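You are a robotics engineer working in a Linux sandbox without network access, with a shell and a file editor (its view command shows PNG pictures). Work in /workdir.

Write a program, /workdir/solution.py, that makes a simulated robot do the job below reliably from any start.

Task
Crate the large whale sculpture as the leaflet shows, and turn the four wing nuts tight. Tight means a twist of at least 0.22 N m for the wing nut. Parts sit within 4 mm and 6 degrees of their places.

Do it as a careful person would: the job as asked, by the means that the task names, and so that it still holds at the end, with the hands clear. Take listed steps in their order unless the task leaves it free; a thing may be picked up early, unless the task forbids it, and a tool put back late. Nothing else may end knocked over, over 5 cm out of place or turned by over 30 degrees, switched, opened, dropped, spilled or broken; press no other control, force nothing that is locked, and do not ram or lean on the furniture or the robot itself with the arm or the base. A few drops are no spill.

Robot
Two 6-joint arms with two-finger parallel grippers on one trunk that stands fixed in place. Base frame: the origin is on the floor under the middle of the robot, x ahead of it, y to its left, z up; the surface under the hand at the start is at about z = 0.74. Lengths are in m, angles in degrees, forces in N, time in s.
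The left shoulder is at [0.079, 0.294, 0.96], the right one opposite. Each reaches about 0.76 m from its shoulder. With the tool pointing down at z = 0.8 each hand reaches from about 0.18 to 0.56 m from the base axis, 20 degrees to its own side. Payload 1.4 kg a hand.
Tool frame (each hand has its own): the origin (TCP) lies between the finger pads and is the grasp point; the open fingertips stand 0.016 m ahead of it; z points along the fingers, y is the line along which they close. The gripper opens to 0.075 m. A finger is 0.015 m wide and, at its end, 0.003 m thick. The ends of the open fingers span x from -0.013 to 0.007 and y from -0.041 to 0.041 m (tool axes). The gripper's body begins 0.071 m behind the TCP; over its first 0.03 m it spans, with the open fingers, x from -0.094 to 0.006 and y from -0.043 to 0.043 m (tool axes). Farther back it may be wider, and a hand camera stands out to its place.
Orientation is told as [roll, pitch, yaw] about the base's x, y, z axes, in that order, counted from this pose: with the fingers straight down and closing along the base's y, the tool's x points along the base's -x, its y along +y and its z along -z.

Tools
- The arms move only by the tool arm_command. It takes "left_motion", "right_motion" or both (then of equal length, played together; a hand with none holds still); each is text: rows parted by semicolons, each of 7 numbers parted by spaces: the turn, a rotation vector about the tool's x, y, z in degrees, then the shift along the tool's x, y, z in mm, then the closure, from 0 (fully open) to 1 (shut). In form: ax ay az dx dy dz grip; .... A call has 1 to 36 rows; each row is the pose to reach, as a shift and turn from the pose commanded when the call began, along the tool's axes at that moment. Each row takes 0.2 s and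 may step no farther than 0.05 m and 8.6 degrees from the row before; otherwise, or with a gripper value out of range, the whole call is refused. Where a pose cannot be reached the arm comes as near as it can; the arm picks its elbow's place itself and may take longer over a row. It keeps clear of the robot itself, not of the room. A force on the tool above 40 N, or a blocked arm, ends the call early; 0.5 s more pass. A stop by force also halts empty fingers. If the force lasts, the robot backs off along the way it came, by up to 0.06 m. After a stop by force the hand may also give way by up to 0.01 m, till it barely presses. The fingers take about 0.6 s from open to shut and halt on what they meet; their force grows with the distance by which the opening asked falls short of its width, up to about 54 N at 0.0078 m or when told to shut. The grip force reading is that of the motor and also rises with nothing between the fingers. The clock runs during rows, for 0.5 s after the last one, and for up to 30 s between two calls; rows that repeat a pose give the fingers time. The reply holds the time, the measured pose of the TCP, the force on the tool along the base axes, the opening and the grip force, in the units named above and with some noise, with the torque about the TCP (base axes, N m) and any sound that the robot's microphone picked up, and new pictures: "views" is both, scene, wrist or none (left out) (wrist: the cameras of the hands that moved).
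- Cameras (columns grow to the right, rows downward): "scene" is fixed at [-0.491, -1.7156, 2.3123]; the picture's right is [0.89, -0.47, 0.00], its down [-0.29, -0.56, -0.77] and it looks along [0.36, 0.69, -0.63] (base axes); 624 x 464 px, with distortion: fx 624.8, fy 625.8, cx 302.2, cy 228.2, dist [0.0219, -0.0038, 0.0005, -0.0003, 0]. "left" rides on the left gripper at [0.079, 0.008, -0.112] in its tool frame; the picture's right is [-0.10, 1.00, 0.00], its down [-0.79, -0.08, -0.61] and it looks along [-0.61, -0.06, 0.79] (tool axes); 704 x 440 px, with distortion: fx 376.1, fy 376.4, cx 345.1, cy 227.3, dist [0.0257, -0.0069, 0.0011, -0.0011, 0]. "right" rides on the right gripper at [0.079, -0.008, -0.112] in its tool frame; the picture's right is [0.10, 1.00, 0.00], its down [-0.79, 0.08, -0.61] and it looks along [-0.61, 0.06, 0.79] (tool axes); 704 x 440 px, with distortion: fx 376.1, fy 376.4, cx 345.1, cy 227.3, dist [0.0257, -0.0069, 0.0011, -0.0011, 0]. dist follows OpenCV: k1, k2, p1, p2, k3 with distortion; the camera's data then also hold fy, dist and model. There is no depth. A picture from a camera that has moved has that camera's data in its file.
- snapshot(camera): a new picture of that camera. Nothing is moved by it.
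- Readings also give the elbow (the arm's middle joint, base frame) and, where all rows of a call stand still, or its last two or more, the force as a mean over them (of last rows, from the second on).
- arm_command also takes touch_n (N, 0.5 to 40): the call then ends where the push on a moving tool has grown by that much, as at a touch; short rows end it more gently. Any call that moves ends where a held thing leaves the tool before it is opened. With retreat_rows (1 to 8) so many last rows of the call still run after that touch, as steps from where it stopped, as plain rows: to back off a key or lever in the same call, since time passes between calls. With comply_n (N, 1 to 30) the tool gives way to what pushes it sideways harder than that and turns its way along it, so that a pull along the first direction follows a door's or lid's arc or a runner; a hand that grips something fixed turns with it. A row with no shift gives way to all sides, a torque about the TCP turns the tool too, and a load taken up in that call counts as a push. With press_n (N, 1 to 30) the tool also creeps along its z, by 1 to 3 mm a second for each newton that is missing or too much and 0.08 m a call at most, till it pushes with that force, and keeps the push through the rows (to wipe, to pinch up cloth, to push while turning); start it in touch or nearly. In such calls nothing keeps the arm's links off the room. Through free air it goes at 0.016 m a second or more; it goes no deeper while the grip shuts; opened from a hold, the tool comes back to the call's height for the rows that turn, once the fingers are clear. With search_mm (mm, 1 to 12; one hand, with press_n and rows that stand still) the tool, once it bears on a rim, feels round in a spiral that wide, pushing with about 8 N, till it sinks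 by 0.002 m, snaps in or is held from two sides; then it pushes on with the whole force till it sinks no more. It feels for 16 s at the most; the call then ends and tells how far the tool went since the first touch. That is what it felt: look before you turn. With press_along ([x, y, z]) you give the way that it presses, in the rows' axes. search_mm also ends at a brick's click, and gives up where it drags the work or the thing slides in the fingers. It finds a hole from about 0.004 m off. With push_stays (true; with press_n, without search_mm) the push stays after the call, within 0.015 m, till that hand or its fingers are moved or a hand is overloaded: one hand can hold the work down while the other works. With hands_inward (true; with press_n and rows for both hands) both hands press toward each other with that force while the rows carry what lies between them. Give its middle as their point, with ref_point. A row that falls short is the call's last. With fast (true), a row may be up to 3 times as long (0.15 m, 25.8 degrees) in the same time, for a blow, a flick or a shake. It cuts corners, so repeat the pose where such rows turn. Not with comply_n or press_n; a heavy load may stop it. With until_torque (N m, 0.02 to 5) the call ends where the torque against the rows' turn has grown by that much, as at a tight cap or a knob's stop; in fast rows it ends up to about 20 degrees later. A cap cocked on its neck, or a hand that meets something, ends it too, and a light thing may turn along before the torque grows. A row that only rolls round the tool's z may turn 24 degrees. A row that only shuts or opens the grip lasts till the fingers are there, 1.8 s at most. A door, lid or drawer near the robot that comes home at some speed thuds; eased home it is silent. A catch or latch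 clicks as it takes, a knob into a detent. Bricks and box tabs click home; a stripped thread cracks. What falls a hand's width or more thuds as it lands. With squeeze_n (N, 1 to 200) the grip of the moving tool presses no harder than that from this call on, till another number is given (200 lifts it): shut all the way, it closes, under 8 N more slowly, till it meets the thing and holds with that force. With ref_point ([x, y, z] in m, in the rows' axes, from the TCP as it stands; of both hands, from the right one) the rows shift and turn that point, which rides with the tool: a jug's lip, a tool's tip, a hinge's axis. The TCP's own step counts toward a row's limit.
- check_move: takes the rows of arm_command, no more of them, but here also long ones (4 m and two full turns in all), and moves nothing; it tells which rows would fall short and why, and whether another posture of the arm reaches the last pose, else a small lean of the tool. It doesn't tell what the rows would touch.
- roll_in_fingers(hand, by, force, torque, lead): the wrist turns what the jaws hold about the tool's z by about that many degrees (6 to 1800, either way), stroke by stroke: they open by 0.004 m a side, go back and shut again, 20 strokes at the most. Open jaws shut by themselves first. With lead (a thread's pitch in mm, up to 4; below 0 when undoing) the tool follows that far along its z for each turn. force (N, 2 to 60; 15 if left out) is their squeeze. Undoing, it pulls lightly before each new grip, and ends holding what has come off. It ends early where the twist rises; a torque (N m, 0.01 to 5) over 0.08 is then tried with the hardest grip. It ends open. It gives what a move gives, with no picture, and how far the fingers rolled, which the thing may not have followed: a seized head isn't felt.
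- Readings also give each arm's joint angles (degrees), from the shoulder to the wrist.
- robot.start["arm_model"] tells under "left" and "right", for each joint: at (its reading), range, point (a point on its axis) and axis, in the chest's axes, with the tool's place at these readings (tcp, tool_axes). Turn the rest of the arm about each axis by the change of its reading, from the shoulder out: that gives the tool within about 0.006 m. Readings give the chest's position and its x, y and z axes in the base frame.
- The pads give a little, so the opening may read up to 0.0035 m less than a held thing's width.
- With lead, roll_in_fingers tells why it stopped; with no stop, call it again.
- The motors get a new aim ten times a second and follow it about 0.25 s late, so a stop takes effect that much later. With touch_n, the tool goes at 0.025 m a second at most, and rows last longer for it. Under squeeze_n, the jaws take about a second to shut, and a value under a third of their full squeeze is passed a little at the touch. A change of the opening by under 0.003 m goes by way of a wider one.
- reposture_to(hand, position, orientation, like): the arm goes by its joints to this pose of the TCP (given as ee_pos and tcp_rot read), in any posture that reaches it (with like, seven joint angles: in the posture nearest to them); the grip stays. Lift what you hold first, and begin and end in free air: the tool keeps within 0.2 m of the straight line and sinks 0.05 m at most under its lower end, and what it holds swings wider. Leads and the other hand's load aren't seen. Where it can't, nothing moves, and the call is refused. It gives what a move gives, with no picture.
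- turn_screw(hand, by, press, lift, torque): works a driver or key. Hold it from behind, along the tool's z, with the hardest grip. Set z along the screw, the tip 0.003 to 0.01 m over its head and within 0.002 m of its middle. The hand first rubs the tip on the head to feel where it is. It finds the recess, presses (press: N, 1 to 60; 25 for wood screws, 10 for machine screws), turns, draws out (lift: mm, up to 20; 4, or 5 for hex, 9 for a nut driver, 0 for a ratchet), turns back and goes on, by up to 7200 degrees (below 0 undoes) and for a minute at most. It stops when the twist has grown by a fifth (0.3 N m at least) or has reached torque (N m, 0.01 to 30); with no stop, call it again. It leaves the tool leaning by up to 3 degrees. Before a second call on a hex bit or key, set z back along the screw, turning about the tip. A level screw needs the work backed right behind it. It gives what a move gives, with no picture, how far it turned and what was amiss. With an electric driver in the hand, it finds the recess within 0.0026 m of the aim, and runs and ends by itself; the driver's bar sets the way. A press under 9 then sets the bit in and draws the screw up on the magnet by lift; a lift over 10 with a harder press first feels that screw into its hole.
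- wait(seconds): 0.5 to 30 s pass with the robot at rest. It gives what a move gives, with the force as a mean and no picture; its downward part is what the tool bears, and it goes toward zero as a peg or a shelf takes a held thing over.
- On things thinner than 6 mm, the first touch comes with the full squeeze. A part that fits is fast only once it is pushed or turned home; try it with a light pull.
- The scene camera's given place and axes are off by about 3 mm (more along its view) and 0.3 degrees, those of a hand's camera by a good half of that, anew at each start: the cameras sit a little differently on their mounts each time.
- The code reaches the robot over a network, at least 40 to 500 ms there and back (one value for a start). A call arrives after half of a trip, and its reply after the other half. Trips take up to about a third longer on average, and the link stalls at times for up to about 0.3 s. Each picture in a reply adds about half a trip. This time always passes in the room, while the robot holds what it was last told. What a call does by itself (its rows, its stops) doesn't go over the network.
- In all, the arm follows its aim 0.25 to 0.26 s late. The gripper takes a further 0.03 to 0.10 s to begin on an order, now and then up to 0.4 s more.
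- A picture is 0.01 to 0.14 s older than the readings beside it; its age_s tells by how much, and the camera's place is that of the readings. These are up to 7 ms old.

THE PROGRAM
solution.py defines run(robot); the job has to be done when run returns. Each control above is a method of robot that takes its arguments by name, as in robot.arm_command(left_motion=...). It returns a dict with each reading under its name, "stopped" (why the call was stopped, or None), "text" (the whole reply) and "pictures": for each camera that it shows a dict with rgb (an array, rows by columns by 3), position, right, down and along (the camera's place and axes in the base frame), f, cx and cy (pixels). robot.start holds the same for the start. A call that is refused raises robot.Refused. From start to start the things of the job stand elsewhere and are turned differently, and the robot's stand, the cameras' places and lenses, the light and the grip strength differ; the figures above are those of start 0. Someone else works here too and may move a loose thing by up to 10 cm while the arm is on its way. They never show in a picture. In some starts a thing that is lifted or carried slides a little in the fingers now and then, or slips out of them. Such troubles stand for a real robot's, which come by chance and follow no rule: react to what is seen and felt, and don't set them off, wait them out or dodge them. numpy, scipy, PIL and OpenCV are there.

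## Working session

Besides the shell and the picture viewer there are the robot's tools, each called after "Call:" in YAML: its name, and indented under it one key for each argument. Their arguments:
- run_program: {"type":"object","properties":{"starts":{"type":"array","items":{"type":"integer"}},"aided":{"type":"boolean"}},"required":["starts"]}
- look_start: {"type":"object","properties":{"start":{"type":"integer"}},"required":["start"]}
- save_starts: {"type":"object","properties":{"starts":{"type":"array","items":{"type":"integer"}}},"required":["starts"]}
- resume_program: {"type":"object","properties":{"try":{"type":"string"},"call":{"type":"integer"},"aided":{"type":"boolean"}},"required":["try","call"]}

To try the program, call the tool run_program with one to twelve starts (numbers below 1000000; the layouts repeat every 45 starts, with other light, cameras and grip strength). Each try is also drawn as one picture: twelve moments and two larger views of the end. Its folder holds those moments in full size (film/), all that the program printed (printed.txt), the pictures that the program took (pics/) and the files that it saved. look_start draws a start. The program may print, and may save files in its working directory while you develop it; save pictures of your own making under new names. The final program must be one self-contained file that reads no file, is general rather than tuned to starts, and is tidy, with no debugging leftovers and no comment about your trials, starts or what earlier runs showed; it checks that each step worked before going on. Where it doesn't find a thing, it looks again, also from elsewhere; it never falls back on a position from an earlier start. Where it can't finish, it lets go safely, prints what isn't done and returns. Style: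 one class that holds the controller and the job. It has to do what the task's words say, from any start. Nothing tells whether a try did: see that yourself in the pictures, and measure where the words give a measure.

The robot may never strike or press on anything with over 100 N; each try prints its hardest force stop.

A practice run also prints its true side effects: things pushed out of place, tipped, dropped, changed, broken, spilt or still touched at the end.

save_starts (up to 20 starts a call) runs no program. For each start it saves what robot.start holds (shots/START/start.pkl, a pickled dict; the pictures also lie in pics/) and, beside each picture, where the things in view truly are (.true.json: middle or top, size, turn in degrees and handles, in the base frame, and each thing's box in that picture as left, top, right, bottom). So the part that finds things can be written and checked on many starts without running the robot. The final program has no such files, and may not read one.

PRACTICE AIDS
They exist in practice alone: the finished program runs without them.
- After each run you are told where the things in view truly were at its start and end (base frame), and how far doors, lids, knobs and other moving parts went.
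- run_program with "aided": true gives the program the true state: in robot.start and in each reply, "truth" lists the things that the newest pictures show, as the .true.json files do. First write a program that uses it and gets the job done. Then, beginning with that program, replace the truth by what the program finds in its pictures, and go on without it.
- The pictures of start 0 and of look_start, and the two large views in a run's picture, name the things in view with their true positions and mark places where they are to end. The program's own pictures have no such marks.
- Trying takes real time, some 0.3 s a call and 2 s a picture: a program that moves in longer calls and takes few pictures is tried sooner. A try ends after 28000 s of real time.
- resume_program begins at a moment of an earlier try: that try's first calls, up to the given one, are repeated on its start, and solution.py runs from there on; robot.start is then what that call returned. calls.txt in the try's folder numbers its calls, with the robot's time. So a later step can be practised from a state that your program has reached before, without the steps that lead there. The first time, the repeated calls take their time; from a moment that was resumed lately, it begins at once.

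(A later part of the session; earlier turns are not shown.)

```bash
cd /workdir && head -c 29000 src/g_job.py
```

```text
# ---------------------------------------------------------------- the controller and the job

BENCH = np.array([[-260, -600], [268, 580]]) * MM       # where the loose parts may lie
OPEN = 0.075
STANDOFF = 0.035                                        # how far back along the fingers a grasp begins
PLAY = 0.011                                            # how much wider than a part the fingers come to it
FELL_SHORT = "it fell short"
SQUEEZE = 30                                            # the cost of a grasp at which the hand may brush something
PARKED = np.radians([-8, -22, 106, 78, 90, 0])
AROUND_NUT = 0.052                                      # the opening at which the fingers pass round a nut's wings
TIGHT = 0.4                                             # N m beyond a nut's running twist; the job asks for 0.22
ROLL = 12 * DEG                                         # how far a flat part leans as it is fed into its seat
# How it is fed in by its two low corners: the rows that each stage takes; the corners' heights, their gaps to the side wall
# and the first one's gap to the end wall (mm); the share of the roll; the first one's push on the end wall, on the side wall
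# and downward, and the second one's on the side wall and downward (N).
DIP = np.array([(0, 6.0, 14.0, 3, 3.0, 2.5, 1.0, 0.0, 0.0, 0.0, 0.0, 0.0),
                (2, 2.0, 10.0, 3, 3.0, 2.5, 1.0, 0.0, 0.0, 0.0, 0.0, 0.0),
                (2, -1.5, 7.0, 3, 3.0, 2.5, 1.0, 0.0, 0.0, 0.8, 0.0, 0.0),
                (1, -1.5, 7.0, 3, 3.0, 2.5, 1.0, 0.0, 0.0, 0.8, 0.0, 0.0),
                (2, -3.5, 5.5, 0, 2.5, 2.5, 1.0, 0.0, 1.8, 0.8, 0.0, 0.0),
                (1, -3.5, 5.5, 0, 2.5, 2.5, 1.0, 0.0, 1.8, 0.8, 0.0, 0.0),
                (2, -4.0, 5.0, 0, 2.5, 2.5, 1.0, 0.0, 0.6, 1.2, 0.0, 0.0),
                (2, -4.0, 5.0, 0, 2.5, 0.0, 1.0, 1.8, 0.4, 0.4, 0.0, 0.0),
                (1, -4.0, 5.0, 0, 2.5, 0.0, 1.0, 1.8, 0.4, 0.4, 0.0, 0.0),
                (3, -4.0, -1.5, 0, 2.5, 0.0, 1.0, 0.8, 0.4, 0.6, 0.0, 0.6),
                (2, -4.0, -3.5, 0, 0.0, 0.0, 1.0, 0.4, 0.4, 0.6, 1.5, 0.7),
                (1, -4.0, -3.5, 0, 0.0, 0.0, 1.0, 0.4, 0.4, 0.6, 1.5, 0.7),
                (3, -6.0, -6.0, 0, 0.0, 0.0, 0.5, 0.0, 0.4, 1.0, 0.4, 1.0),
                (3, -12.0, -12.0, 0, 0.0, 0.0, 0.0, 0.0, 0.0, 0.7, 0.0, 0.7),
                (1, -12.0, -12.0, 0, 0.0, 0.0, 0.0, 0.0, 0.0, 0.7, 0.0, 0.7)])
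NO_MOVE = Record(cost=np.inf)


def cheaper(*moves):
    return min(moves, key=lambda move: move.cost)


class Crater:
    def __init__(self, robot):
        self.robot, self.kit, self.room, self.stand = robot, make_kit(), room_shape(), stand_shape()
        self.steps = make_steps(self.kit)
        self.arms = [Record(name=name, side=side, at=k * ARM_STATES, balls=hand_balls(side), q=None, play=np.zeros(6),
                            sag=np.zeros(6), grip=0.0, held=None, mat=None, lookouts=lookouts(side))
                     for k, (name, side) in enumerate((("left", -1), ("right", 1)))]
        self.left, self.right = self.arms
        self.x = np.tile(np.concatenate([mean for mean, _ in ERRORS]), 2)
        self.P = np.diag(np.tile(np.concatenate([sd for _, sd in ERRORS]), 2) ** 2)
        for axis, (where, doubt) in enumerate(((0.46, 0.07), (-0.07, 0.08), (0.74 - TABLE * MM, 0.004))):
            both = [arm.at + ROOT.start + axis for arm in self.arms]
            self.x[both] = -where
            self.P[np.ix_(both, both)] += doubt ** 2
        self.things, self.ghosts, self.floor = [], [], TABLE * MM
        self.base = self.add_thing(self.kit.base, pose(), np.zeros((6, 6)))
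        self.read(robot.start)
        for arm in self.arms:
            arm.aim = chain(arm.side, arm.q)[6]
            self.find_mount(arm, robot.start["pictures"][arm.name])

    # ------------------------------------------------------------ readings and the filter

    def call(self, control, **arguments):
        reply = getattr(self.robot, control)(**arguments)
        self.read(reply)
        return reply

    def read(self, reply):
        """Takes in the readings; the joint angles are rounded, so the tool's pose is used to refine them."""
        for arm in self.arms:
            q = np.radians(np.delete(reply[arm.name + "_joint angles"], 2))
            R = Rotation.from_euler("xyz", reply[arm.name + "_tcp_rot"], degrees=True).as_matrix() * (-1, 1, -1)
            frames = chain(arm.side, q)
            weights = np.repeat([1 / (0.05 * MM), 1 / (0.03 * DEG)], 3)
            A = np.vstack([jacobian(arm.side, frames) * weights[:, None], np.eye(6) * weights[3]])
            miss = offset(frames[6], pose(reply[arm.name + "_ee_pos"], R)) * weights
            q = q + np.linalg.lstsq(A, np.r_[miss, np.zeros(6)], rcond=None)[0]
            if arm.q is not None:
                self.note_motion(arm, q - arm.q)
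            arm.q, arm.width = q, reply[arm.name + "_gripper_width"]
            arm.force = np.array(reply.get(arm.name + "_mean force", reply[arm.name + "_wrist_force"]))
            arm.torque = np.array(reply[arm.name + "_torque"])

    def note_motion(self, arm, step):
        """The joints' play is taken up against the motion, and what held only for the last posture fades."""
        step = np.where(np.abs(step) > 0.06 * DEG, step, 0)
        arm.play = np.clip(arm.play - step / (0.3 * DEG), -1, 1)
        keep, local = np.exp(-norm(step) / (40 * DEG)), np.arange(LOCAL.start, LOCAL.stop) + arm.at
        self.x[local] *= keep
        self.P[local] *= keep
        self.P[:, local] *= keep
        self.P[local, local] += (1 - keep ** 2) * ERRORS[1][1] ** 2

    def add_thing(self, part, T, cov):
        thing = Record(part=part, at=len(self.P), arm=None, seat=None, lost=False, stopovers=0,
                       grudges=np.zeros(2 * len(part.grasps)))
        self.P = np.pad(self.P, (0, 6))
        self.things.append(thing)
        self.reset(thing, T, cov)
        return thing

    def reset(self, thing, T, cov, arm=None):
        """Forgets what was known of the thing's pose; T is in the tool's frame if an arm holds it."""
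        own = slice(thing.at, thing.at + 6)
        self.P[own], self.P[:, own] = 0, 0
        self.P[own, own] = cov
        thing.T, thing.arm = T, arm

    def joint_errors(self, arm, q):
        """How far the joints are from their readings, and what each of the filter's terms adds to that."""
        torque = weight_torques(arm.side, chain(arm.side, q), arm.held.part.weight if arm.held else 0.0)
        terms = np.stack(np.broadcast_arrays(1.0, 1.0, arm.play, torque, np.tanh(torque / 0.05)), -2)
        return (terms * self.x[arm.at:arm.at + ROOT.start].reshape(5, 6)).sum(-2), terms

    def root(self, arm):
        errors = self.x[arm.at:][ROOT]
        return shifted(swung(pose(), errors[3:], shoulder(arm.side)), errors[:3])

    def frames(self, arm, q=None):
        """The true frames of the arm's joints and of its tool at the readings q."""
        q = arm.q if q is None else q
        root = self.root(arm)
        frames = [root @ F for F in chain(arm.side, q + self.joint_errors(arm, q)[0])]
        return frames[:6] + [nudge(frames[6], self.x[arm.at:][TOOL])]

    def tool(self, arm, q=None):
        return self.frames(arm, q)[6]

    def readings_for(self, arm, T):
        """The readings at which the tool is truly at T; not finite where it cannot get there."""
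        q = joints_for(arm.side, inv(self.root(arm)) @ T @ inv(nudge(pose(), self.x[arm.at:][TOOL])))
        return q - self.joint_errors(arm, q)[0]

    def tool_jacobian(self, arm):
        """How the filter's state nudges the tool, in its own axes."""
        frames, H = self.frames(arm), np.zeros((6, len(self.P)))
        own = H[:, arm.at:arm.at + ARM_STATES]
        own[:, :ROOT.start] = np.tile(jacobian(arm.side, frames), 5) * self.joint_errors(arm, arm.q)[1].ravel()
        own[:, ROOT] = adjoint(inv(frames[6]) @ pose(frames[0][:3, 3]))
        own[:, TOOL] = np.eye(6)
        return H

    def where(self, thing):
        return self.tool(thing.arm) @ thing.T if thing.arm else thing.T

    def sight_jacobian(self, arm, thing):
        """How the filter's state nudges the thing as the arm's camera sees it, in the thing's axes."""
        H = np.zeros((6, len(self.P)))
        H[:, thing.at:thing.at + 6] = np.eye(6)
        if thing.arm is not arm:
            H -= adjoint(inv(self.where(thing)) @ self.tool(arm)) @ self.tool_jacobian(arm)
            if thing.arm:
                H += adjoint(inv(thing.T)) @ self.tool_jacobian(thing.arm)
        return H

    def update(self, H, S, step, info):
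        """The Kalman update for a sighting whose nudge had the covariance S and came out as step."""
        gain = np.linalg.solve(S, H @ self.P).T
        change = gain @ step
        self.P = self.P - gain @ (S - np.linalg.inv(np.linalg.inv(S) + info)) @ gain.T
        self.P = (self.P + self.P.T) / 2
        self.x = self.x + change[:len(self.x)]
        for thing in self.things:
            thing.T = nudge(thing.T, change[thing.at:thing.at + 6])

    # ------------------------------------------------------------ seeing

    def find_mount(self, arm, picture):
        """Finds where the camera sits on the hand from the open fingers in its picture."""
        u, _, v = np.linalg.svd(np.c_[picture["right"], picture["down"], picture["along"]])
        view, shape, doubt = make_view(picture), fingertip_shape(), spread(2.2, 0.01)
        view.T = inv(arm.aim) @ pose(picture["position"], u @ v)
        start = climb(lambda tries, blur: self.support([view], shape, tries, blur), pose(), doubt, (6, 4, 2, 1))[0]
        fit = fit_shape([view], shape, pose(), doubt, (), (4, 3, 2), start)
        arm.mount = view.T = inv(fit.T) @ view.T if fit.share > 0.7 else view.T
        arm.lens = Record(f=view.f, c=view.c, dist=view.dist, free=view.free & 1 - silhouette(view, finger_bodies(0), 12))

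    def picture(self, arm):
        """A new view from the arm's camera, with the robot's own parts masked."""
        for _ in range(4):
            before = np.array([a.q for a in self.arms])
            reply = self.call("arm_command", views="wrist", **{arm.name + "_motion": f"0 0 0 0 0 0 {arm.grip:.3f}"})
            if np.abs([a.q for a in self.arms] - before).max() < 0.2 * DEG:
                break
        view = make_view(reply["pictures"][arm.name])
        view.arm = arm
        view.T = self.tool(arm) @ arm.mount
        bodies = [apply(self.tool(arm), corners) for corners in finger_bodies(arm.width)]
        view.free &= 1 - silhouette(view, bodies, 5)
        other = self.other(arm)
        middles, radii = self.balls(other, other.q, other.width)
        view.free &= 1 - silhouette(view, middles[:, None] + radii[:, None, None] * CUBE * 0.85, 6)
        rows, columns = np.indices(view.free.shape)
        rays = np.dstack([(np.dstack([columns, rows]) - view.c) / view.f, np.ones(rows.shape)]) @ view.T[:3, :3].T
        view.free &= ~self.under_platform(arm, view.T[:3, 3], rays)
        return view

    def under_platform(self, arm, eyes, rays):
        """Which downward rays meet the robot's own platform, which stands out over the bench."""
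        x, _, z = apply(self.root(arm), PLATFORM_EDGE)
        return (rays[..., 2] < 0) & (eyes[..., 2] > z) & ((x - eyes[..., 0]) * rays[..., 2] < (z - eyes[..., 2]) * rays[..., 0])

    def other(self, arm):
        return self.right if arm is self.left else self.left

    def scenery(self, *but):
        return [(t.part.shape, self.where(t)) for t in self.things if not any(t is b for b in but)]

    def track(self, view, thing, least=0.6, start=None):
        """Fits a thing to the newest view; if enough of its edges are there, the filter learns from it."""
        arm, shape = view.arm, thing.part.shape
        view.T = self.tool(arm) @ arm.mount
        T, others, H = self.where(thing), self.scenery(thing), self.sight_jacobian(arm, thing)
        S = H @ self.P @ H.T + spread(0.08, 0.03)
        points, tangents = visible_edges(view, shape, T, others)
        if len(points) < 12:
            return Record(found=False, share=0.0, seen=0.0)
        J = pixel_jacobian(view, points, trace(view, points, tangents, T)[1], T)
        doubt = np.sqrt(((J @ S) * J).sum(1).mean())
        fits = [fit_shape([view], shape, T, S, others, (5, 3, 2, 2) if doubt > 1 else (3, 2, 2), start)]
        if start is None and fits[0].share < 0.92:
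            cov = 4 * S + spread(0.3, 0.03)
            sizes, ways = np.linalg.eigh(np.linalg.cholesky(cov).T @ J.T @ J @ np.linalg.cholesky(cov) / len(J))
            ways = (np.linalg.cholesky(cov) @ ways / np.sqrt(np.maximum(sizes, 1))).T[-3:]
            starts = [nudge(T, way * pixels_off) for way in ways for pixels_off in (3, -3)]
            mask = view.free & 1 - self.cover(view, thing)
            blurs = [blur for blur in (8, 4, 2) if blur < 3 * max(doubt, 0.7)] + [1]
            starts.append(climb(lambda tries, blur: self.support([view], shape, tries, blur, [mask]), T, cov, blurs)[0])
            fits += [fit_shape([view], shape, T, cov, others, (3, 2, 2), start) for start in starts]
        for fit in fits:
            fit.step = offset(T, fit.T)
            fit.surprise = fit.step @ np.linalg.solve(S, fit.step)
        fit = max(fits, key=lambda f: f.share - 0.001 * f.surprise)
        fit.found = fit.share > least + 0.002 * fit.surprise and fit.seen > 10
        if fit.found:
            if fit.surprise > 25:
                self.doubt(arm, thing, fit.surprise / 12)
                return self.track(view, thing, least, fit.T)
            info = fit.info * min(1.0, (100 / fit.seen) ** 0.5) * fit.share ** 6
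            self.update(H, S, fit.step, info @ np.linalg.inv(np.eye(6) + spread(0.05, 0.02) @ info))
        return fit

    def doubt(self, arm, thing, factor):
        """Widens the filter's doubt about an arm and a thing after a sighting that it did not expect."""
        scale = np.ones(len(self.P))
        scale[arm.at:arm.at + ARM_STATES] = scale[thing.at:thing.at + 6] = factor ** 0.5
        self.P = self.P * np.outer(scale, scale)

    def cover(self, view, thing):
        """The mask of the things that are nearer to the camera than this one, or stand on it."""
        eye = view.T[:3, 3]
        far = np.inf if thing is self.base else norm(apply(self.where(thing), thing.part.shape.middle) - eye)
        bodies = [apply(T, corners) for shape, T in self.scenery(thing, self.base) for corners in shape.corners]
        return silhouette(view, [body for body in bodies if norm(body.mean(0) - eye) < far])

    @staticmethod
    def support(views, shape, tries, blur, masks=None):
        """How well the views bear out the shape's edges at each of the poses in tries."""
        found = [edge_support(v, shape, tries, blur, masks and masks[k]) for k, v in enumerate(views)]
        strength, number = np.sum(found, 0)
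        return strength / (number + 0.25)

    def colours(self, view):
        """Masks of the bench's green mat and of the parts' colours, judged against the mat's own tint."""
        if not hasattr(view, "masks"):
            red, blue, light = tints(view)
            green = (red < -0.04) & (blue < 0.06) & (light > 3.6) & (view.free > 0)
            if green.sum() > 20000 or view.arm.mat is None:
                view.arm.mat = [np.median(image[green]) for image in (red, blue, light)]
            red, blue, light = red - view.arm.mat[0], blue - view.arm.mat[1], light - view.arm.mat[2]
            masks = dict(mat=(red < 0.09) & (blue < 0.1) & (light > -1.0) & (light < 0.5),
                         wood=(red > 0.14) & (blue < 0.1) & (red < 0.95), red=red > 0.62,
                         grey=(red > 0.08) & (red < 0.5) & (blue > -0.08 + 0.2 * red))
            view.masks = {name: mask.astype(np.uint8) & view.free for name, mask in masks.items()}
            view.masks["mat"] = cv2.erode(view.masks["mat"], np.ones((5, 5), np.uint8))
        return view.masks

    def detect(self, views, part, rests, area, count=1, but=(), level=TABLE * MM):
        """Searches the views for parts of one kind that rest in the area and are not yet known; the best come first."""
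        shape, others = part.shape, self.scenery(*but)
        pitch = float(np.clip(norm(shape.half) / 12, 3.5 * MM, 7 * MM))
        bodies = [body for s, P in others for corners in s.corners if (body := apply(P, corners))[:, 2].max() > level + 2 * MM]
        blank = [view.free & 1 - silhouette(view, bodies, 1) for view in views]
        tries = []
        for rest in rests:
            reach = norm(apply(rest, np.vstack(shape.corners))[:, :2]).max()
            period = part.period if rest is part.rests[0] else 2 * np.pi
            yaws = np.arange(0, period, np.clip(1.5 * pitch / reach, 3 * DEG, 15 * DEG))
            tries.append(self.plausible(views, blank, part, grid(area, pitch, level), about(2, yaws) @ rest))
        tries = np.concatenate(tries)
        scores = np.zeros((len(views), len(tries)))
        for k, (view, mask) in enumerate(zip(views, blank)):
            own = self.colour_votes([view], [mask], part, apply(tries, shape.core[:10]))[0] > 0.45
            if own.any():
                strength, number = edge_support(view, shape, tries[own], 3, mask, 60)
                scores[k, own] = (strength - 0.3 * number) / (number + 0.3)
        total, found = (np.maximum(scores, 0) ** 2).sum(0), []
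        for _ in range(4 * count + 6 if len(tries) else 0):
            best = total.argmax()
            if total[best] < 0.01 or sum(fit.share > 0.85 for fit in found) >= count:
                break
            T, k = tries[best], scores[:, best].argmax()
            total[norm(offset(T, tries) / np.repeat([2.5 * pitch, 0.5], 3)) < 1] = 0
            fit = self.rate(views, blank, part, self.refine(views[k], part, T, pitch, others, blank[k]), others)
            rivals = [f for f in found if distance(shape, apply(inv(f.T) @ fit.T, shape.core)).min() < 1 * MM]
            if fit.share > 0.78 and fit.merit > max([8] + [f.merit for f in rivals]):
                found = [f for f in found if not any(f is rival for rival in rivals)] + [fit]
                if fit.share > 0.85:
                    total[distance(shape, apply(inv(fit.T) @ tries, shape.core[:8])).min(1) < 4 * MM] = 0
        return sorted(found, key=lambda f: -f.merit)[:count]

    def colour_votes(self, views, blank, part, points):
        """For sets of points within a part: the best share of its colour in any view, and the worst share of mat."""
        votes = []
        for view, mask in zip(views, blank):
            at = cells(view, project(view, points))
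            masks = self.colours(view)
            votes.append([(masks[part.colour][at] & mask[at]).mean(-1), masks["mat"][at].mean(-1)])
        return np.max(votes, 0)

    def plausible(self, views, blank, part, places, turns):
        """The poses, of all turns at all places, at which the pictures show the part's colour."""
        core = apply(turns, part.shape.core)
        central = core[0, np.argmin(norm(core[0, :, :2]))] * EZ
        ring = central + np.c_[circle(0.25 * part.shape.half[:2].min(), n=5), np.zeros(5)]
        coloured, mat = self.colour_votes(views, blank, part, places[:, None] + ring)
        places = places[(coloured > 0.1) & (mat < 0.7)]
        tries = []
        for T, points in zip(turns, core):
            left = places
            for count, least, most in ((5, 0.3, 0.5), (16, 0.5, 0.26)):
                coloured, mat = self.colour_votes(views, blank, part, left[:, None] + points[:count])
                left = left[(coloured > least) & (mat < most)]
            tries.append(shifted(T, left))
        return np.concatenate(tries)

    def refine(self, view, part, T, pitch, others, mask):
        """Fits a rough find to a view."""
        shape = part.shape
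        swing = min(pitch / norm(shape.half[:2]) / DEG, 12)
        rise, tilt = (1.0, 0.3) if T[2, 2] > 0.9 else (4.0, 4.0)
        cov = spread(np.array([pitch / MM, pitch / MM, rise]), np.array([tilt, tilt, swing]), T[:3, :3].T)
        start = climb(lambda tries, blur: self.support([view], shape, tries, blur, [mask]), T, cov, (2, 1), 120)[0]
        return fit_shape([view], shape, T, 2 * cov, others, (3, 2, 2), start).T

    def rate(self, views, blank, part, T, others):
        """Weighs what all views say for the pose T and for those that look nearly like it, and gives the best."""
        shape, cov, fits = part.shape, spread(2.2, 0.7), []
        for view, mask in zip(views, blank):
            if len(visible_edges(view, shape, T, others)[0]) > 25:
                start = climb(lambda tries, blur: self.support([view], shape, tries, blur, [mask]), T, cov, (3, 1), 100)[0]
                near = max((fit_shape([view], shape, T, cov, others, (3, 2), s) for s in (start, T)), key=lambda f: f.share)
                fits.append([fit_shape([view], shape, near.T @ guise, cov, others, (2,)) for guise in part.guises])
        if not fits:
            return Record(T=T, merit=0.0, share=0.0, lead=0.0)
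        seen, share = np.moveaxis([[(f.seen, f.share) for f in row] for row in fits], -1, 0)
        merits = (seen * (share - 0.6)).sum(0)
        k = merits.argmax()
        weights = seen[:, k] * share[:, k] ** 6 + 1e-9
        T = T @ part.guises[k]
        T = nudge(T, weights @ offset(T, np.array([row[k].T for row in fits])) / weights.sum())
        return Record(T=T, merit=merits[k], share=seen[:, k] @ share[:, k] / (seen[:, k].sum() + 1),
                      lead=merits[k] - np.delete(merits, k).max(initial=0))

    @staticmethod
    def resting(T, shift_mm, turn_deg):
        """The covariance of a thing that rests on something level."""
        return spread(np.array([shift_mm, shift_mm, 0.4]), np.array([0.25, 0.25, turn_deg]), T[:3, :3].T)

    def find_base(self, view):
        """Searches one view for the base while the arm's errors are still unknown."""
        shape, H = self.kit.base.shape, self.sight_jacobian(view.arm, self.base)
        S = H @ self.P @ H.T + spread(1, 0.1)
        tries = nudge(pose(), np.random.default_rng(0).standard_normal((30000, 6)) @ np.linalg.cholesky(S).T * 1.1)
        coloured, mat = self.colour_votes([view], [view.free], self.kit.base, apply(tries, PLATE_POINTS))
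        tries = tries[(coloured > 0.35) & (mat < 0.15)]
        if not len(tries):
            return False
        scores = self.support([view], shape, tries, 8)
        near = np.linalg.inv(np.linalg.inv(S) + np.linalg.inv(spread(np.array([8, 8, 15]), np.array([3, 3, 3]))))
        fits = []
        for _ in range(10):
            T = tries[scores.argmax()]
            scores[norm(tries[:, :2, 3] - T[:2, 3]) < 12 * MM] = 0
            start = climb(lambda tries, blur: self.support([view], shape, tries, blur), T, near, (6, 4, 3, 2))[0]
            fits.append(fit_shape([view], shape, pose(), S, (), (6, 4, 3, 2, 2), start))
        best = max(fits, key=lambda f: f.share * f.seen / (f.seen + 100))
        return best.seen > 200 and self.track(view, self.base, 0.6, best.T).found

    # ------------------------------------------------------------ keeping clear

    def balls(self, arm, q, width, held=False):
        """Balls that cover the hand and forearm at the readings q, with points on what the hand holds."""
        frames = self.frames(arm, q)
        local, radii = spread_hand(arm.balls, width)
        if held and arm.held:
            shape = arm.held.part.shape
            skin = np.vstack([*shape.corners, shape.edges[::3, :3]])
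            local, radii = np.vstack([local, apply(arm.held.T, skin)]), np.r_[radii, np.zeros(len(skin))]
        middles, more = arm_balls(frames)
        return np.concatenate([apply(frames[6], local), middles], -2), np.r_[radii, more]

    def clearance(self, arm, q, width, scenery, held=False, beside=None):
        """The least gap, up to 40 mm, between the arm and anything else, for each posture in q.
        beside holds the postures of the other arm to reckon with, if not its present one."""
        middles, radii = self.balls(arm, q, width, held)
        gaps = gaps_to([(self.room, pose()), (self.stand, self.root(arm)), *scenery], middles, radii, 40 * MM)
        gaps = np.minimum(gaps, middles[..., 2] - self.floor - radii + 1 * MM).min(-1)
        # The robot keeps its own distance from its body, and goes by its readings in that.
        local, sizes = spread_hand(arm.balls[::3], width)
        gaps = np.minimum(gaps, gaps_to([(self.stand, pose())], apply(chain(arm.side, q)[6], local), sizes + 8 * MM, 40 * MM).min(-1))
        other = self.other(arm)
        others, sizes = self.balls(other, np.atleast_2d(other.q if beside is None else beside), other.width, True)
        mine, its = (radii > 7 * MM) | (radii < 2 * MM), (sizes > 7 * MM) | (sizes < 2 * MM)
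        apart = cdist(others[:, its].reshape(-1, 3), middles[..., mine, :].reshape(-1, 3)) - np.tile(sizes[its], len(others))[:, None]
        return np.minimum(gaps, (apart.min(0).reshape(*gaps.shape, -1) - radii[mine]).min(-1) - 20 * MM)

    def obstacles(self, *but):
        return self.scenery(*but, *[a.held for a in self.arms if a.held]) + self.ghosts

    # ------------------------------------------------------------ moving

    def send(self, arm, aims, grip=None, **options):
        """Sends joint aims as rows. Returns why the motion was stopped, if it was."""
        arm.grip = arm.grip if grip is None else grip
        poses = chain(arm.side, np.array(aims))[6]
        while len(poses):
            steps = offset(arm.aim, poses[:36])
            turned = np.cumsum(norm(offset(np.concatenate([[arm.aim], poses[:len(steps) - 1]]), poses[:36])[:, 3:]))
            steps = steps[turned < 175 * DEG]
            rows = np.c_[steps[:, 3:] / DEG, steps[:, :3] / MM, np.full(len(steps), arm.grip)]
            text = ";".join(" ".join(f"{v:.3f}" for v in row) for row in rows)
            reply = self.call("arm_command", **{arm.name + "_motion": text}, **options)
            short = "out of reach" in reply["text"] and np.abs(steps).max() > 1e-4
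            if reply["stopped"] or short:
                arm.aim = chain(arm.side, arm.q)[6]
                self.feel_hold(arm)
                return reply["stopped"] or FELL_SHORT
            arm.aim, poses = poses[len(steps) - 1], poses[len(steps):]
        return None

    def aim_of(self, arm):
        return joints_for(arm.side, arm.aim)

    def follow(self, arm, path, pace=45 * MM, grip=None, hold=0, **options):
        """Goes along a path of readings, at most pace a row."""
        path = np.vstack([arm.q, path])
        poses = chain(arm.side, path)[6]
        steps = offset(poses[:-1], poses[1:])
        pace = np.broadcast_to(pace, len(path))[1:]
        turns = np.maximum(norm(steps[:, 3:]), np.abs(np.diff(path, axis=0)).max(1))
        time = np.r_[0, np.cumsum(np.maximum(norm(steps[:, :3]) / pace, turns / (pace / MM * 0.11 + 2) / DEG))]
        count = max(1, int(np.ceil(time[-1] + min(time[-1] // 2, 2))))
        marks = np.cumsum(np.minimum(np.minimum(np.arange(1, count + 1), np.arange(count, 0, -1)), 3))
        rows = np.stack([np.interp(marks / marks[-1] * time[-1], time, joint) for joint in path.T], 1)
        rows[-1] = path[-1]
        return self.drive(arm, rows, grip, hold, **options)

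    def drive(self, arm, rows, grip=None, hold=0, push=None, wait=False, **options):
        """Goes through readings, one a row, aiming ahead of each joint by what its friction holds it back.
        push holds the force and torque, about the TCP, that the hand is to bear on something with in each row.
        With wait, the fingers are set before the arm moves."""
        aims, first, way = [], arm.q, np.clip((self.aim_of(arm) - arm.q - arm.sag) / friction(arm.side, arm.q), -1, 1)
        for last, q in zip([first, *rows], rows):
            way = np.where(np.abs(q - last) > 0.04 * DEG, np.sign(q - last), 0.7 * way if len(rows) == 1 else way)
            aims.append(q + arm.sag + friction(arm.side, q) * way)
        if push is not None:
            for k, wrench in enumerate(np.broadcast_to(push, (len(rows), 6))):
                frames = self.frames(arm, rows[k])
                aims[k] = aims[k] + (wrench.reshape(2, 3) @ frames[6][:3, :3]).ravel() @ jacobian(arm.side, frames) / STIFFNESS
        aims = self.within_limits(arm, aims + aims[-1:] * hold, 3 if options.get("fast") else 1)
        stopped = self.send(arm, [self.aim_of(arm)] * bool(wait) + aims, grip, **options)
        if push is None and not stopped:
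            self.learn_sag(arm, np.where(np.abs(arm.q - first) > 0.15 * DEG, way, np.nan))
        return stopped

    def within_limits(self, arm, aims, stride):
        """The aims, with more of them where a step would be too long for one row."""
        result, last = [], self.aim_of(arm)
        for q in aims:
            q = within_range(arm.side, q)
            step = offset(chain(arm.side, last)[6], chain(arm.si
```

```bash
cd /workdir && tail -c +28700 src/g_job.py
```

```text
f within_limits(self, arm, aims, stride):
        """The aims, with more of them where a step would be too long for one row."""
        result, last = [], self.aim_of(arm)
        for q in aims:
            q = within_range(arm.side, q)
            step = offset(chain(arm.side, last)[6], chain(arm.side, q)[6])
            count = int(max(norm(step[:3]) / (48 * MM), norm(step[3:]) / (8.3 * DEG)) / stride) + 1
            result += [last + (q - last) * (k + 1) / count for k in range(count)]
            last = q
        return result

    def learn_sag(self, arm, way):
        """What is left of the aim's lead beside friction is the load's doing."""
        lead, trail = self.aim_of(arm) - arm.q, friction(arm.side, arm.q)
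        moving = np.where(np.isnan(way), arm.sag, lead - trail * np.nan_to_num(way))
        arm.sag = np.clip(arm.sag + 0.3 * (moving - arm.sag), lead - 1.5 * trail, lead + 1.5 * trail).clip(-1.5 * DEG, 1.5 * DEG)

    def line(self, arm, goal, start=None):
        """The readings along the straight way of the tool to a goal."""
        start = self.tool(arm) if start is None else start
        step = offset(start, goal)
        count = 2 + int(max(norm(step[:3]) / (8 * MM), norm(step[3:]) / (4 * DEG)))
        return self.readings_for(arm, nudge(start, np.outer(np.arange(1, count + 1) / count, step)))

    def slide(self, arm, goal, pace=15 * MM, **options):
        return self.follow(arm, self.line(arm, goal), pace, **options)

    def settle(self, arm, goal, within, point=(0, 0, 0), tries=5):
        """Corrects the tool till a point that rides with it is within so many metres of where it belongs."""
        for attempt in range(tries + 1):
            miss = norm((apply(self.tool(arm), point) - apply(goal, point)) * (1, 1, 0.5))
            if miss < within or attempt == tries:
                return miss
            self.follow(arm, self.readings_for(arm, goal), 6 * MM)

    def set_opening(self, arm, width, **options):
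        return self.send(arm, [self.aim_of(arm)], float(np.clip(1 - width / OPEN, 0, 1)), **options)

    def raised(self, arm, q):
        """Postures above and behind q through which the arm may come to it or leave it."""
        T, result = self.tool(arm, q), []
        inward = unit((self.frames(arm, q)[0][:3, 3] - T[:3, 3]) * (1, 1, 0))
        for height in (T[2, 3] + 0.05, T[2, 3] + 0.11, 0.27):
            tries = shifted(T, EZ * max(height - T[2, 3], 0.02) + np.outer(np.arange(-2, 12) * 0.02, inward))
            postures = self.readings_for(arm, tries)
            costs = strain(postures) + np.abs(np.arange(-2, 12)) * 0.15
            if np.isfinite(costs.min()):
                result.append(postures[costs.argmin()])
        return result

    def escape(self, arm, q, width, scenery):
        """Small steps from the readings q toward open space."""
        ways = unit([(x, y, z) for x in (-1, 0, 1) for y in (-1, 0, 1) for z in (0, 1, 3) if x or y or z]) * 0.021
        path, gap = [q], self.clearance(arm, q, width, scenery, True)
        while gap < 25 * MM and len(path) < 7:
            tries = self.readings_for(arm, shifted(self.tool(arm, path[-1]), np.multiply.outer((1 / 3, 2 / 3, 1), ways)))
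            gaps = self.clearance(arm, tries, width, scenery, True)
            usable = np.isfinite(strain(tries[-1])) & (gaps.min(0) > gap - 1 * MM)
            if not usable.any():
                break
            best = np.where(usable, gaps.mean(0) + 0.3 * ways[:, 2], -np.inf).argmax()
            path, gap = path + [tries[-1, best]], gaps[-1, best]
        return path

    def detours(self, arm, q, width, scenery):
        """A few postures round the readings q toward which the room grows fastest."""
        sizes = np.outer(np.linspace(0.3, 2, 300), np.radians([8, 8, 8, 12, 12, 15]))
        steps = np.random.default_rng(0).standard_normal((300, 6)) * sizes
        steps = steps[np.isfinite(strain(q + steps))]
        gaps = self.clearance(arm, q + np.multiply.outer((0.15, 0.3, 0.6, 1), steps), width, scenery, True)
        return q + steps[np.argsort(-gaps.sum(0) - 3 * gaps.min(0))[:3]]

    def route(self, arm, goal, width):
        """The shortest of some ways through joint space that keeps clear, with the gap at each of its steps."""
        scenery, start = self.obstacles(), arm.q
        ends = self.tool(arm, np.array([start, goal]))[:, :3, 3]
        gaps_at_ends = self.clearance(arm, np.array([start, goal]), width, scenery, True)
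        middles, known = [[], *[[np.radians([a, 5, 75, 75, 90, a])] for a in (0, 30)]], {}

        def leg(a, b):
            key = (a.tobytes(), b.tobytes())
            if key not in known:
                length = norm(np.subtract(*self.tool(arm, np.array([a, b]))[:, :3, 3]))
                count = 2 + int(max(np.abs(b - a).max() / (3 * DEG), length / 0.012))
                path = a + np.outer(np.arange(1, count + 1) / count, b - a)
                gaps = self.clearance(arm, path, width, scenery, True)
                away = norm(self.tool(arm, path)[:, None, :3, 3] - ends)
                wanted = np.minimum((gaps_at_ends - 3 * MM + 0.2 * away).min(1), 28 * MM)
                known[key] = Record(path=path, gaps=gaps, spare=(gaps - wanted).min())
            return known[key]

        def exits(end, wide):
            firsts = [[end], self.escape(arm, end, width, scenery)]
            firsts = firsts[:1 + (len(firsts[1]) > 1)] + [[end, q] for q in (self.detours(arm, end, width, scenery) if wide else ())]
            return [first + more for first in firsts for more in [[]] + [[q] for q in self.raised(arm, first[-1])]]

        spare, best = -np.inf, None
        for wide in (False, True):
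            outs, ins = exits(start, wide), exits(goal, wide)
            ways = [a + m + b[::-1] for a in outs for b in ins for m in middles]
            ways.sort(key=lambda way: norm(np.diff(way, axis=0) * (1, 1, 1, 0.6, 0.5, 0.3)).sum() + 0.05 * len(way))
            for way in ways:
                pairs = list(zip(way, way[1:]))
                if spare < 0 and all(leg(a, b).spare > spare for a, b in [pairs[-1], *pairs]):
                    best = [leg(a, b) for a, b in pairs]
                    spare = min(part.spare for part in best)
            gaps = np.concatenate([part.gaps for part in best])
            if spare >= 0 or gaps.min() >= min(4 * MM, gaps_at_ends.min() - 3 * MM):
                return np.vstack([part.path for part in best]), gaps
        raise RuntimeError("there is no clear way for the " + arm.name + " arm")

    def make_room(self, arm, postures):
        """Parks the other arm if it is in the way of these postures."""
        near, parked = (self.clearance(arm, postures, OPEN, [], True, beside) for beside in (None, PARKED))
        if (near < np.minimum(parked, 15 * MM)).any() and not self.other(arm).held:
            self.park(self.other(arm))

    def travel(self, arm, goal, width=None):
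        """Goes to the readings goal by a clear way, slowly where it is narrow, with the fingers set to a width first."""
        other, load, width = self.other(arm), arm.held, arm.width if width is None else width
        if goal is not PARKED:
            self.make_room(arm, goal)
        change, widest = not arm.held and abs(width - arm.width) > 2 * MM, max(width, arm.width)
        if change and self.clearance(arm, arm.q, widest, self.obstacles()) < 4 * MM:
            self.follow(arm, self.escape(arm, arm.q, widest, self.obstacles()), 12 * MM)
        for last in (goal is PARKED or self.parked(other) or other.held, True):
            try:
                path, gaps = self.route(arm, goal, width)
                pace = np.clip(8 * MM + 1.1 * np.r_[gaps[0], gaps], 12 * MM, 45 * MM)
                if stopped := self.follow(arm, path, pace, 1 - width / OPEN if change else None, wait=change):
                    raise RuntimeError(f"the {arm.name} arm was stopped on its way: {stopped}")
                return self.arrive(arm, goal)
            except RuntimeError:
                if last or arm.held is not load:
                    raise
                self.park(other)

    def arrive(self, arm, goal):
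        """An arm that ends a free motion far from its goal has lost track of its aim, and takes it up anew."""
        if norm(self.tool(arm)[:3, 3] - self.tool(arm, goal)[:3, 3]) > 12 * MM and norm(arm.force) < 7:
            arm.aim, arm.sag = chain(arm.side, arm.q)[6], np.zeros(6)
            self.follow(arm, [goal], 10 * MM)

    @staticmethod
    def parked(arm):
        return np.abs(PARKED - arm.q).max() < 4 * DEG

    def park(self, arm):
        """Folds the arm out of the way at its own side."""
        if not self.parked(arm):
            self.travel(arm, PARKED)

    def vantage(self, arm, points, ranges, slant, beside=None):
        """The best posture, or None, from which the camera sees these points; slant gives the cost of each line of sight."""
        target, other = points.mean(0), self.other(arm)
        heading = np.arctan2(*(target - self.frames(arm)[0][:3, 3])[1::-1])
        turns = np.array([tool_turn(heading / DEG + yaw, tilt) for yaw in range(-105, 106, 15) for tilt in range(-20, 56, 10)])
        ray = arm.mount[:3, :3] @ unit([*((np.array((345, 95)) - arm.lens.c) / arm.lens.f), 1])
        tries = np.concatenate([pose(target - turns @ (arm.mount[:3, 3] + r * ray), turns) for r in ranges])
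        postures = np.vstack([arm.q, self.readings_for(arm, tries)])
        postures = postures[np.isfinite(strain(postures))]
        cameras = self.tool(arm, postures) @ arm.mount
        sights = target - cameras[:, :3, 3]
        costs = (strain(postures) + slant(unit(sights)) + 0.1 * norm(postures - arm.q) + 0.2 * (norm(postures - arm.q) > 0)
                 + 4 * np.maximum(norm(sights) - ranges[0], 0))
        shown = self.sight(arm, cameras, points) > 0
        order = np.argsort(costs + 4 * (1 - shown.mean(1)))[:120]
        order = order[self.clearance(arm, postures[order], 0.02, self.obstacles(), True, beside) > 25 * MM]
        middles, radii = self.balls(other, other.q if beside is None else np.atleast_2d(beside)[-1], other.width)
        for k in order:
            eye = cameras[k, :3, 3]
            rays = unit(points - eye)
            along = np.clip((middles - eye) @ rays.T, 0, norm(points - eye))
            shown[k] &= (norm(middles[:, None] - eye - along[..., None] * rays) > radii[:, None] + 3 * MM).all(0)
            for shape, T in self.obstacles():
                shown[k] &= ~hidden(shape, apply(inv(T), eye), apply(inv(T), points))
        order = order[shown[order].any(1)]
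        return postures[min(order, key=lambda k: costs[k] + 4 * (1 - shown[k].mean()))] if len(order) else None

    def look_at(self, arm, points, ranges):
        """Takes the camera to a good place above some points; the view, or None if there is no such place."""
        goal = self.vantage(arm, np.atleast_2d(points), ranges, lambda sights: 4 * (1 + sights[:, 2]), PARKED)
        if goal is None:
            return None
        self.park(self.other(arm))
        self.travel(arm, goal, None if arm.held else 0.0)
        return self.picture(arm)

    # ------------------------------------------------------------ finding things

    def scan(self, points, wishes):
        """Takes the view that shows the most of the points that are wished for, and lessens the wish for these."""
        options = []
        for arm in self.arms:
            cameras = self.tool(arm, arm.lookouts) @ arm.mount
            some = np.flatnonzero(wishes > 0.02 * wishes.max())[::1 + len(points) // 500]
            gains = self.sight(arm, cameras, points[some]) @ wishes[some]
            way = norm(arm.lookouts - arm.q) + 2.0 * (not self.parked(self.other(arm)))
            options += [(gains[k] / (1 + 0.15 * way[k]), arm, arm.lookouts[k]) for k in np.argsort(-gains)[:60]]
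        for _, arm, goal in sorted(options, key=lambda option: -option[0]):
            if self.clearance(arm, goal, 0.0, self.obstacles(), True, PARKED) > 30 * MM:
                self.park(self.other(arm))
                self.travel(arm, goal, None if arm.held else 0.0)
                view = self.picture(arm)
                self.track(view, self.base)
                view.T = self.tool(arm) @ arm.mount
                shown = np.minimum(2 * self.sight(arm, view.T, points), 1)
                for shape, T in self.scenery():
                    shown[hidden(shape, apply(inv(T), view.T[:3, 3]), apply(inv(T), points))] *= 0.4
                wishes *= 1 - 0.8 * shown
                return view
        raise RuntimeError("no arm can get to a place to look from")

    def sight(self, arm, cameras, points):
        """How well each camera pose shows each point past the shut fingers, from 0 to 1."""
        local = apply(inv(cameras), points)
        steep = (cameras[..., None, 2, 3] - points[:, 2]) / norm(local)
        inside = arm.lens.free[cells(arm.lens, pixels(arm.lens, local))] * (local[..., 2] > 0.05)
        inside *= ~self.under_platform(arm, cameras[..., None, :3, 3], points - cameras[..., None, :3, 3])
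        return inside * np.clip(0.36 / norm(local), 0, 1) ** 2 * steep ** 2

    def keep_high(self, high):
        """While a tall thing may stand anywhere, the hands stay above its height."""
        self.floor = (TABLE + 90 * high) * MM

    def first_sight(self, arm):
        """Looks for the base, to learn the arm's errors."""
        for x, y, reach in ((0, 0, 0.45), (-0.06, -0.09, 0.45), (0.06, 0.09, 0.45), (0.08, -0.08, 0.35), (-0.08, 0.08, 0.35)):
            view = self.look_at(arm, (x, y, 0), (reach, reach + 0.05, reach - 0.05))
            if view and self.find_base(view):
                return
        raise RuntimeError("the " + arm.name + " hand's camera does not find the base")

    def inspect(self, views, parts, near, reach):
        """Takes a close look at the likeliest place, within about reach of near, that is neither bare nor explained."""
        points = grid(self.bench, 4 * MM, (TABLE + 3) * MM)
        bodies = [apply(T, corners) for shape, T in self.scenery() for corners in shape.corners]
        worth, coloured = 1.0 * (gaps_to([(self.room, pose()), *self.scenery()], points, 0.0, 8 * MM) > 5 * MM), False
        for view in views:
            at, masks, known = cells(view, project(view, points)), self.colours(view), silhouette(view, bodies, 3)
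            shown = (view.free[at] > 0) & (known[at] == 0)
            coloured = coloured | shown & np.any([masks[part.colour][at] for part in parts], 0)
            worth *= (1 - masks["mat"][at]) * np.where(shown & (norm(points - view.T[:3, 3]) < 0.28), 0.15, 1)
            worth *= np.where(norm(points - getattr(view, "target", EZ)) < 0.03, 0.1, 1)
        image = (worth * (0.3 + coloured)).reshape(len(np.unique(points[:, 1])), -1)
        worth = (cv2.GaussianBlur(image, (0, 0), 1.8) - 0.7 * cv2.GaussianBlur(image, (0, 0), 9)).ravel()
        target = points[(worth * np.exp(-(norm(points[:, :2] - near[:2]) / reach) ** 2)).argmax()]
        for arm in self.arms if target[1] > 0.06 else self.arms[::-1]:
            if view := self.look_at(arm, target + CUBE * (0.02, 0.02, 0), (0.21, 0.26, 0.32, 0.4)):
                self.track(view, self.base)
                view.T, view.target = self.tool(arm) @ arm.mount, target
                return views.append(view)

    def survey(self):
        """Looks over the bench till all parts are found; those that are not count as lost."""
        kit, points = self.kit, grid(BENCH, 15 * MM, (TABLE + 2) * MM)
        wishes, views, missing = 1.0 * (distance(kit.base.shape, points) > 0), [], []
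        self.keep_high(True)
        for arm in self.arms:
            self.first_sight(arm)
        for looks in (9, 1, 2, 2, 2, 2):
            views += [self.scan(points, wishes) for _ in range(looks)]
            for _ in range(2 if missing else 0):
                self.inspect(views, missing, np.zeros(3), 0.5)
            fine = grid(BENCH, 5 * MM, TABLE * MM)
            bare = np.any([self.colours(view)["mat"][cells(view, project(view, fine))] for view in views], 0)
            self.bench = np.percentile(fine[bare, :2], (0.3, 99.7), 0)
            missing = self.identify(views)
            self.keep_high(any(part is not kit.nut for part in missing))
            if not missing:
                break
            inside = (np.clip(points[:, :2], *self.bench) == points[:, :2]).all(1)
            mat = np.any([self.colours(view)["mat"][cells(view, project(view, points))] for view in views], 0)
            wishes = np.where(mat, 0.05, 1) * inside * (gaps_to(self.scenery(), points, 0.0, 8 * MM) > 5 * MM) * (wishes + 0.05)
        self.keep_high(False)
        for name, (filled, empty) in kit.racks.items():
            if among(filled, missing):
                raise LookupError("the rack of " + name + " slats cannot be found")
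            rack = self.of_kind(filled)[0]
            rack.part = empty
            for place in rack_places():
                self.add_thing(getattr(kit, name), rack.T @ place, self.resting(rack.T, 3, 1))
        for part in missing:
            self.add_thing(part, pose(-EZ), spread(1, 1)).lost = True

    def identify(self, views):
        """Searches the views for the parts that are not yet known, the large ones first; gives those still missing."""
        kit = self.kit
        wanted = [(kit.racks["long"][0], 1), (kit.racks["short"][0], 1), (kit.lid, 1), (kit.whale, 1), (kit.post, 4),
                  (kit.cradle, 2), (kit.nut, 4)]
        for part, count in wanted:
            for rests in (part.rests[:1], part.rests[1:]):
                missing = count - len(self.of_kind(part))
                for fit in self.detect(views, part, rests, self.bench + [[-0.015], [0.015]], missing) if missing and rests else ():
                    self.add_thing(part, fit.T, self.resting(fit.T, 3, 2))
        return [part for part, count in wanted for _ in range(count - len(self.of_kind(part)))]

    def of_kind(self, part):
        return [thing for thing in self.things if thing.part is part]
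```

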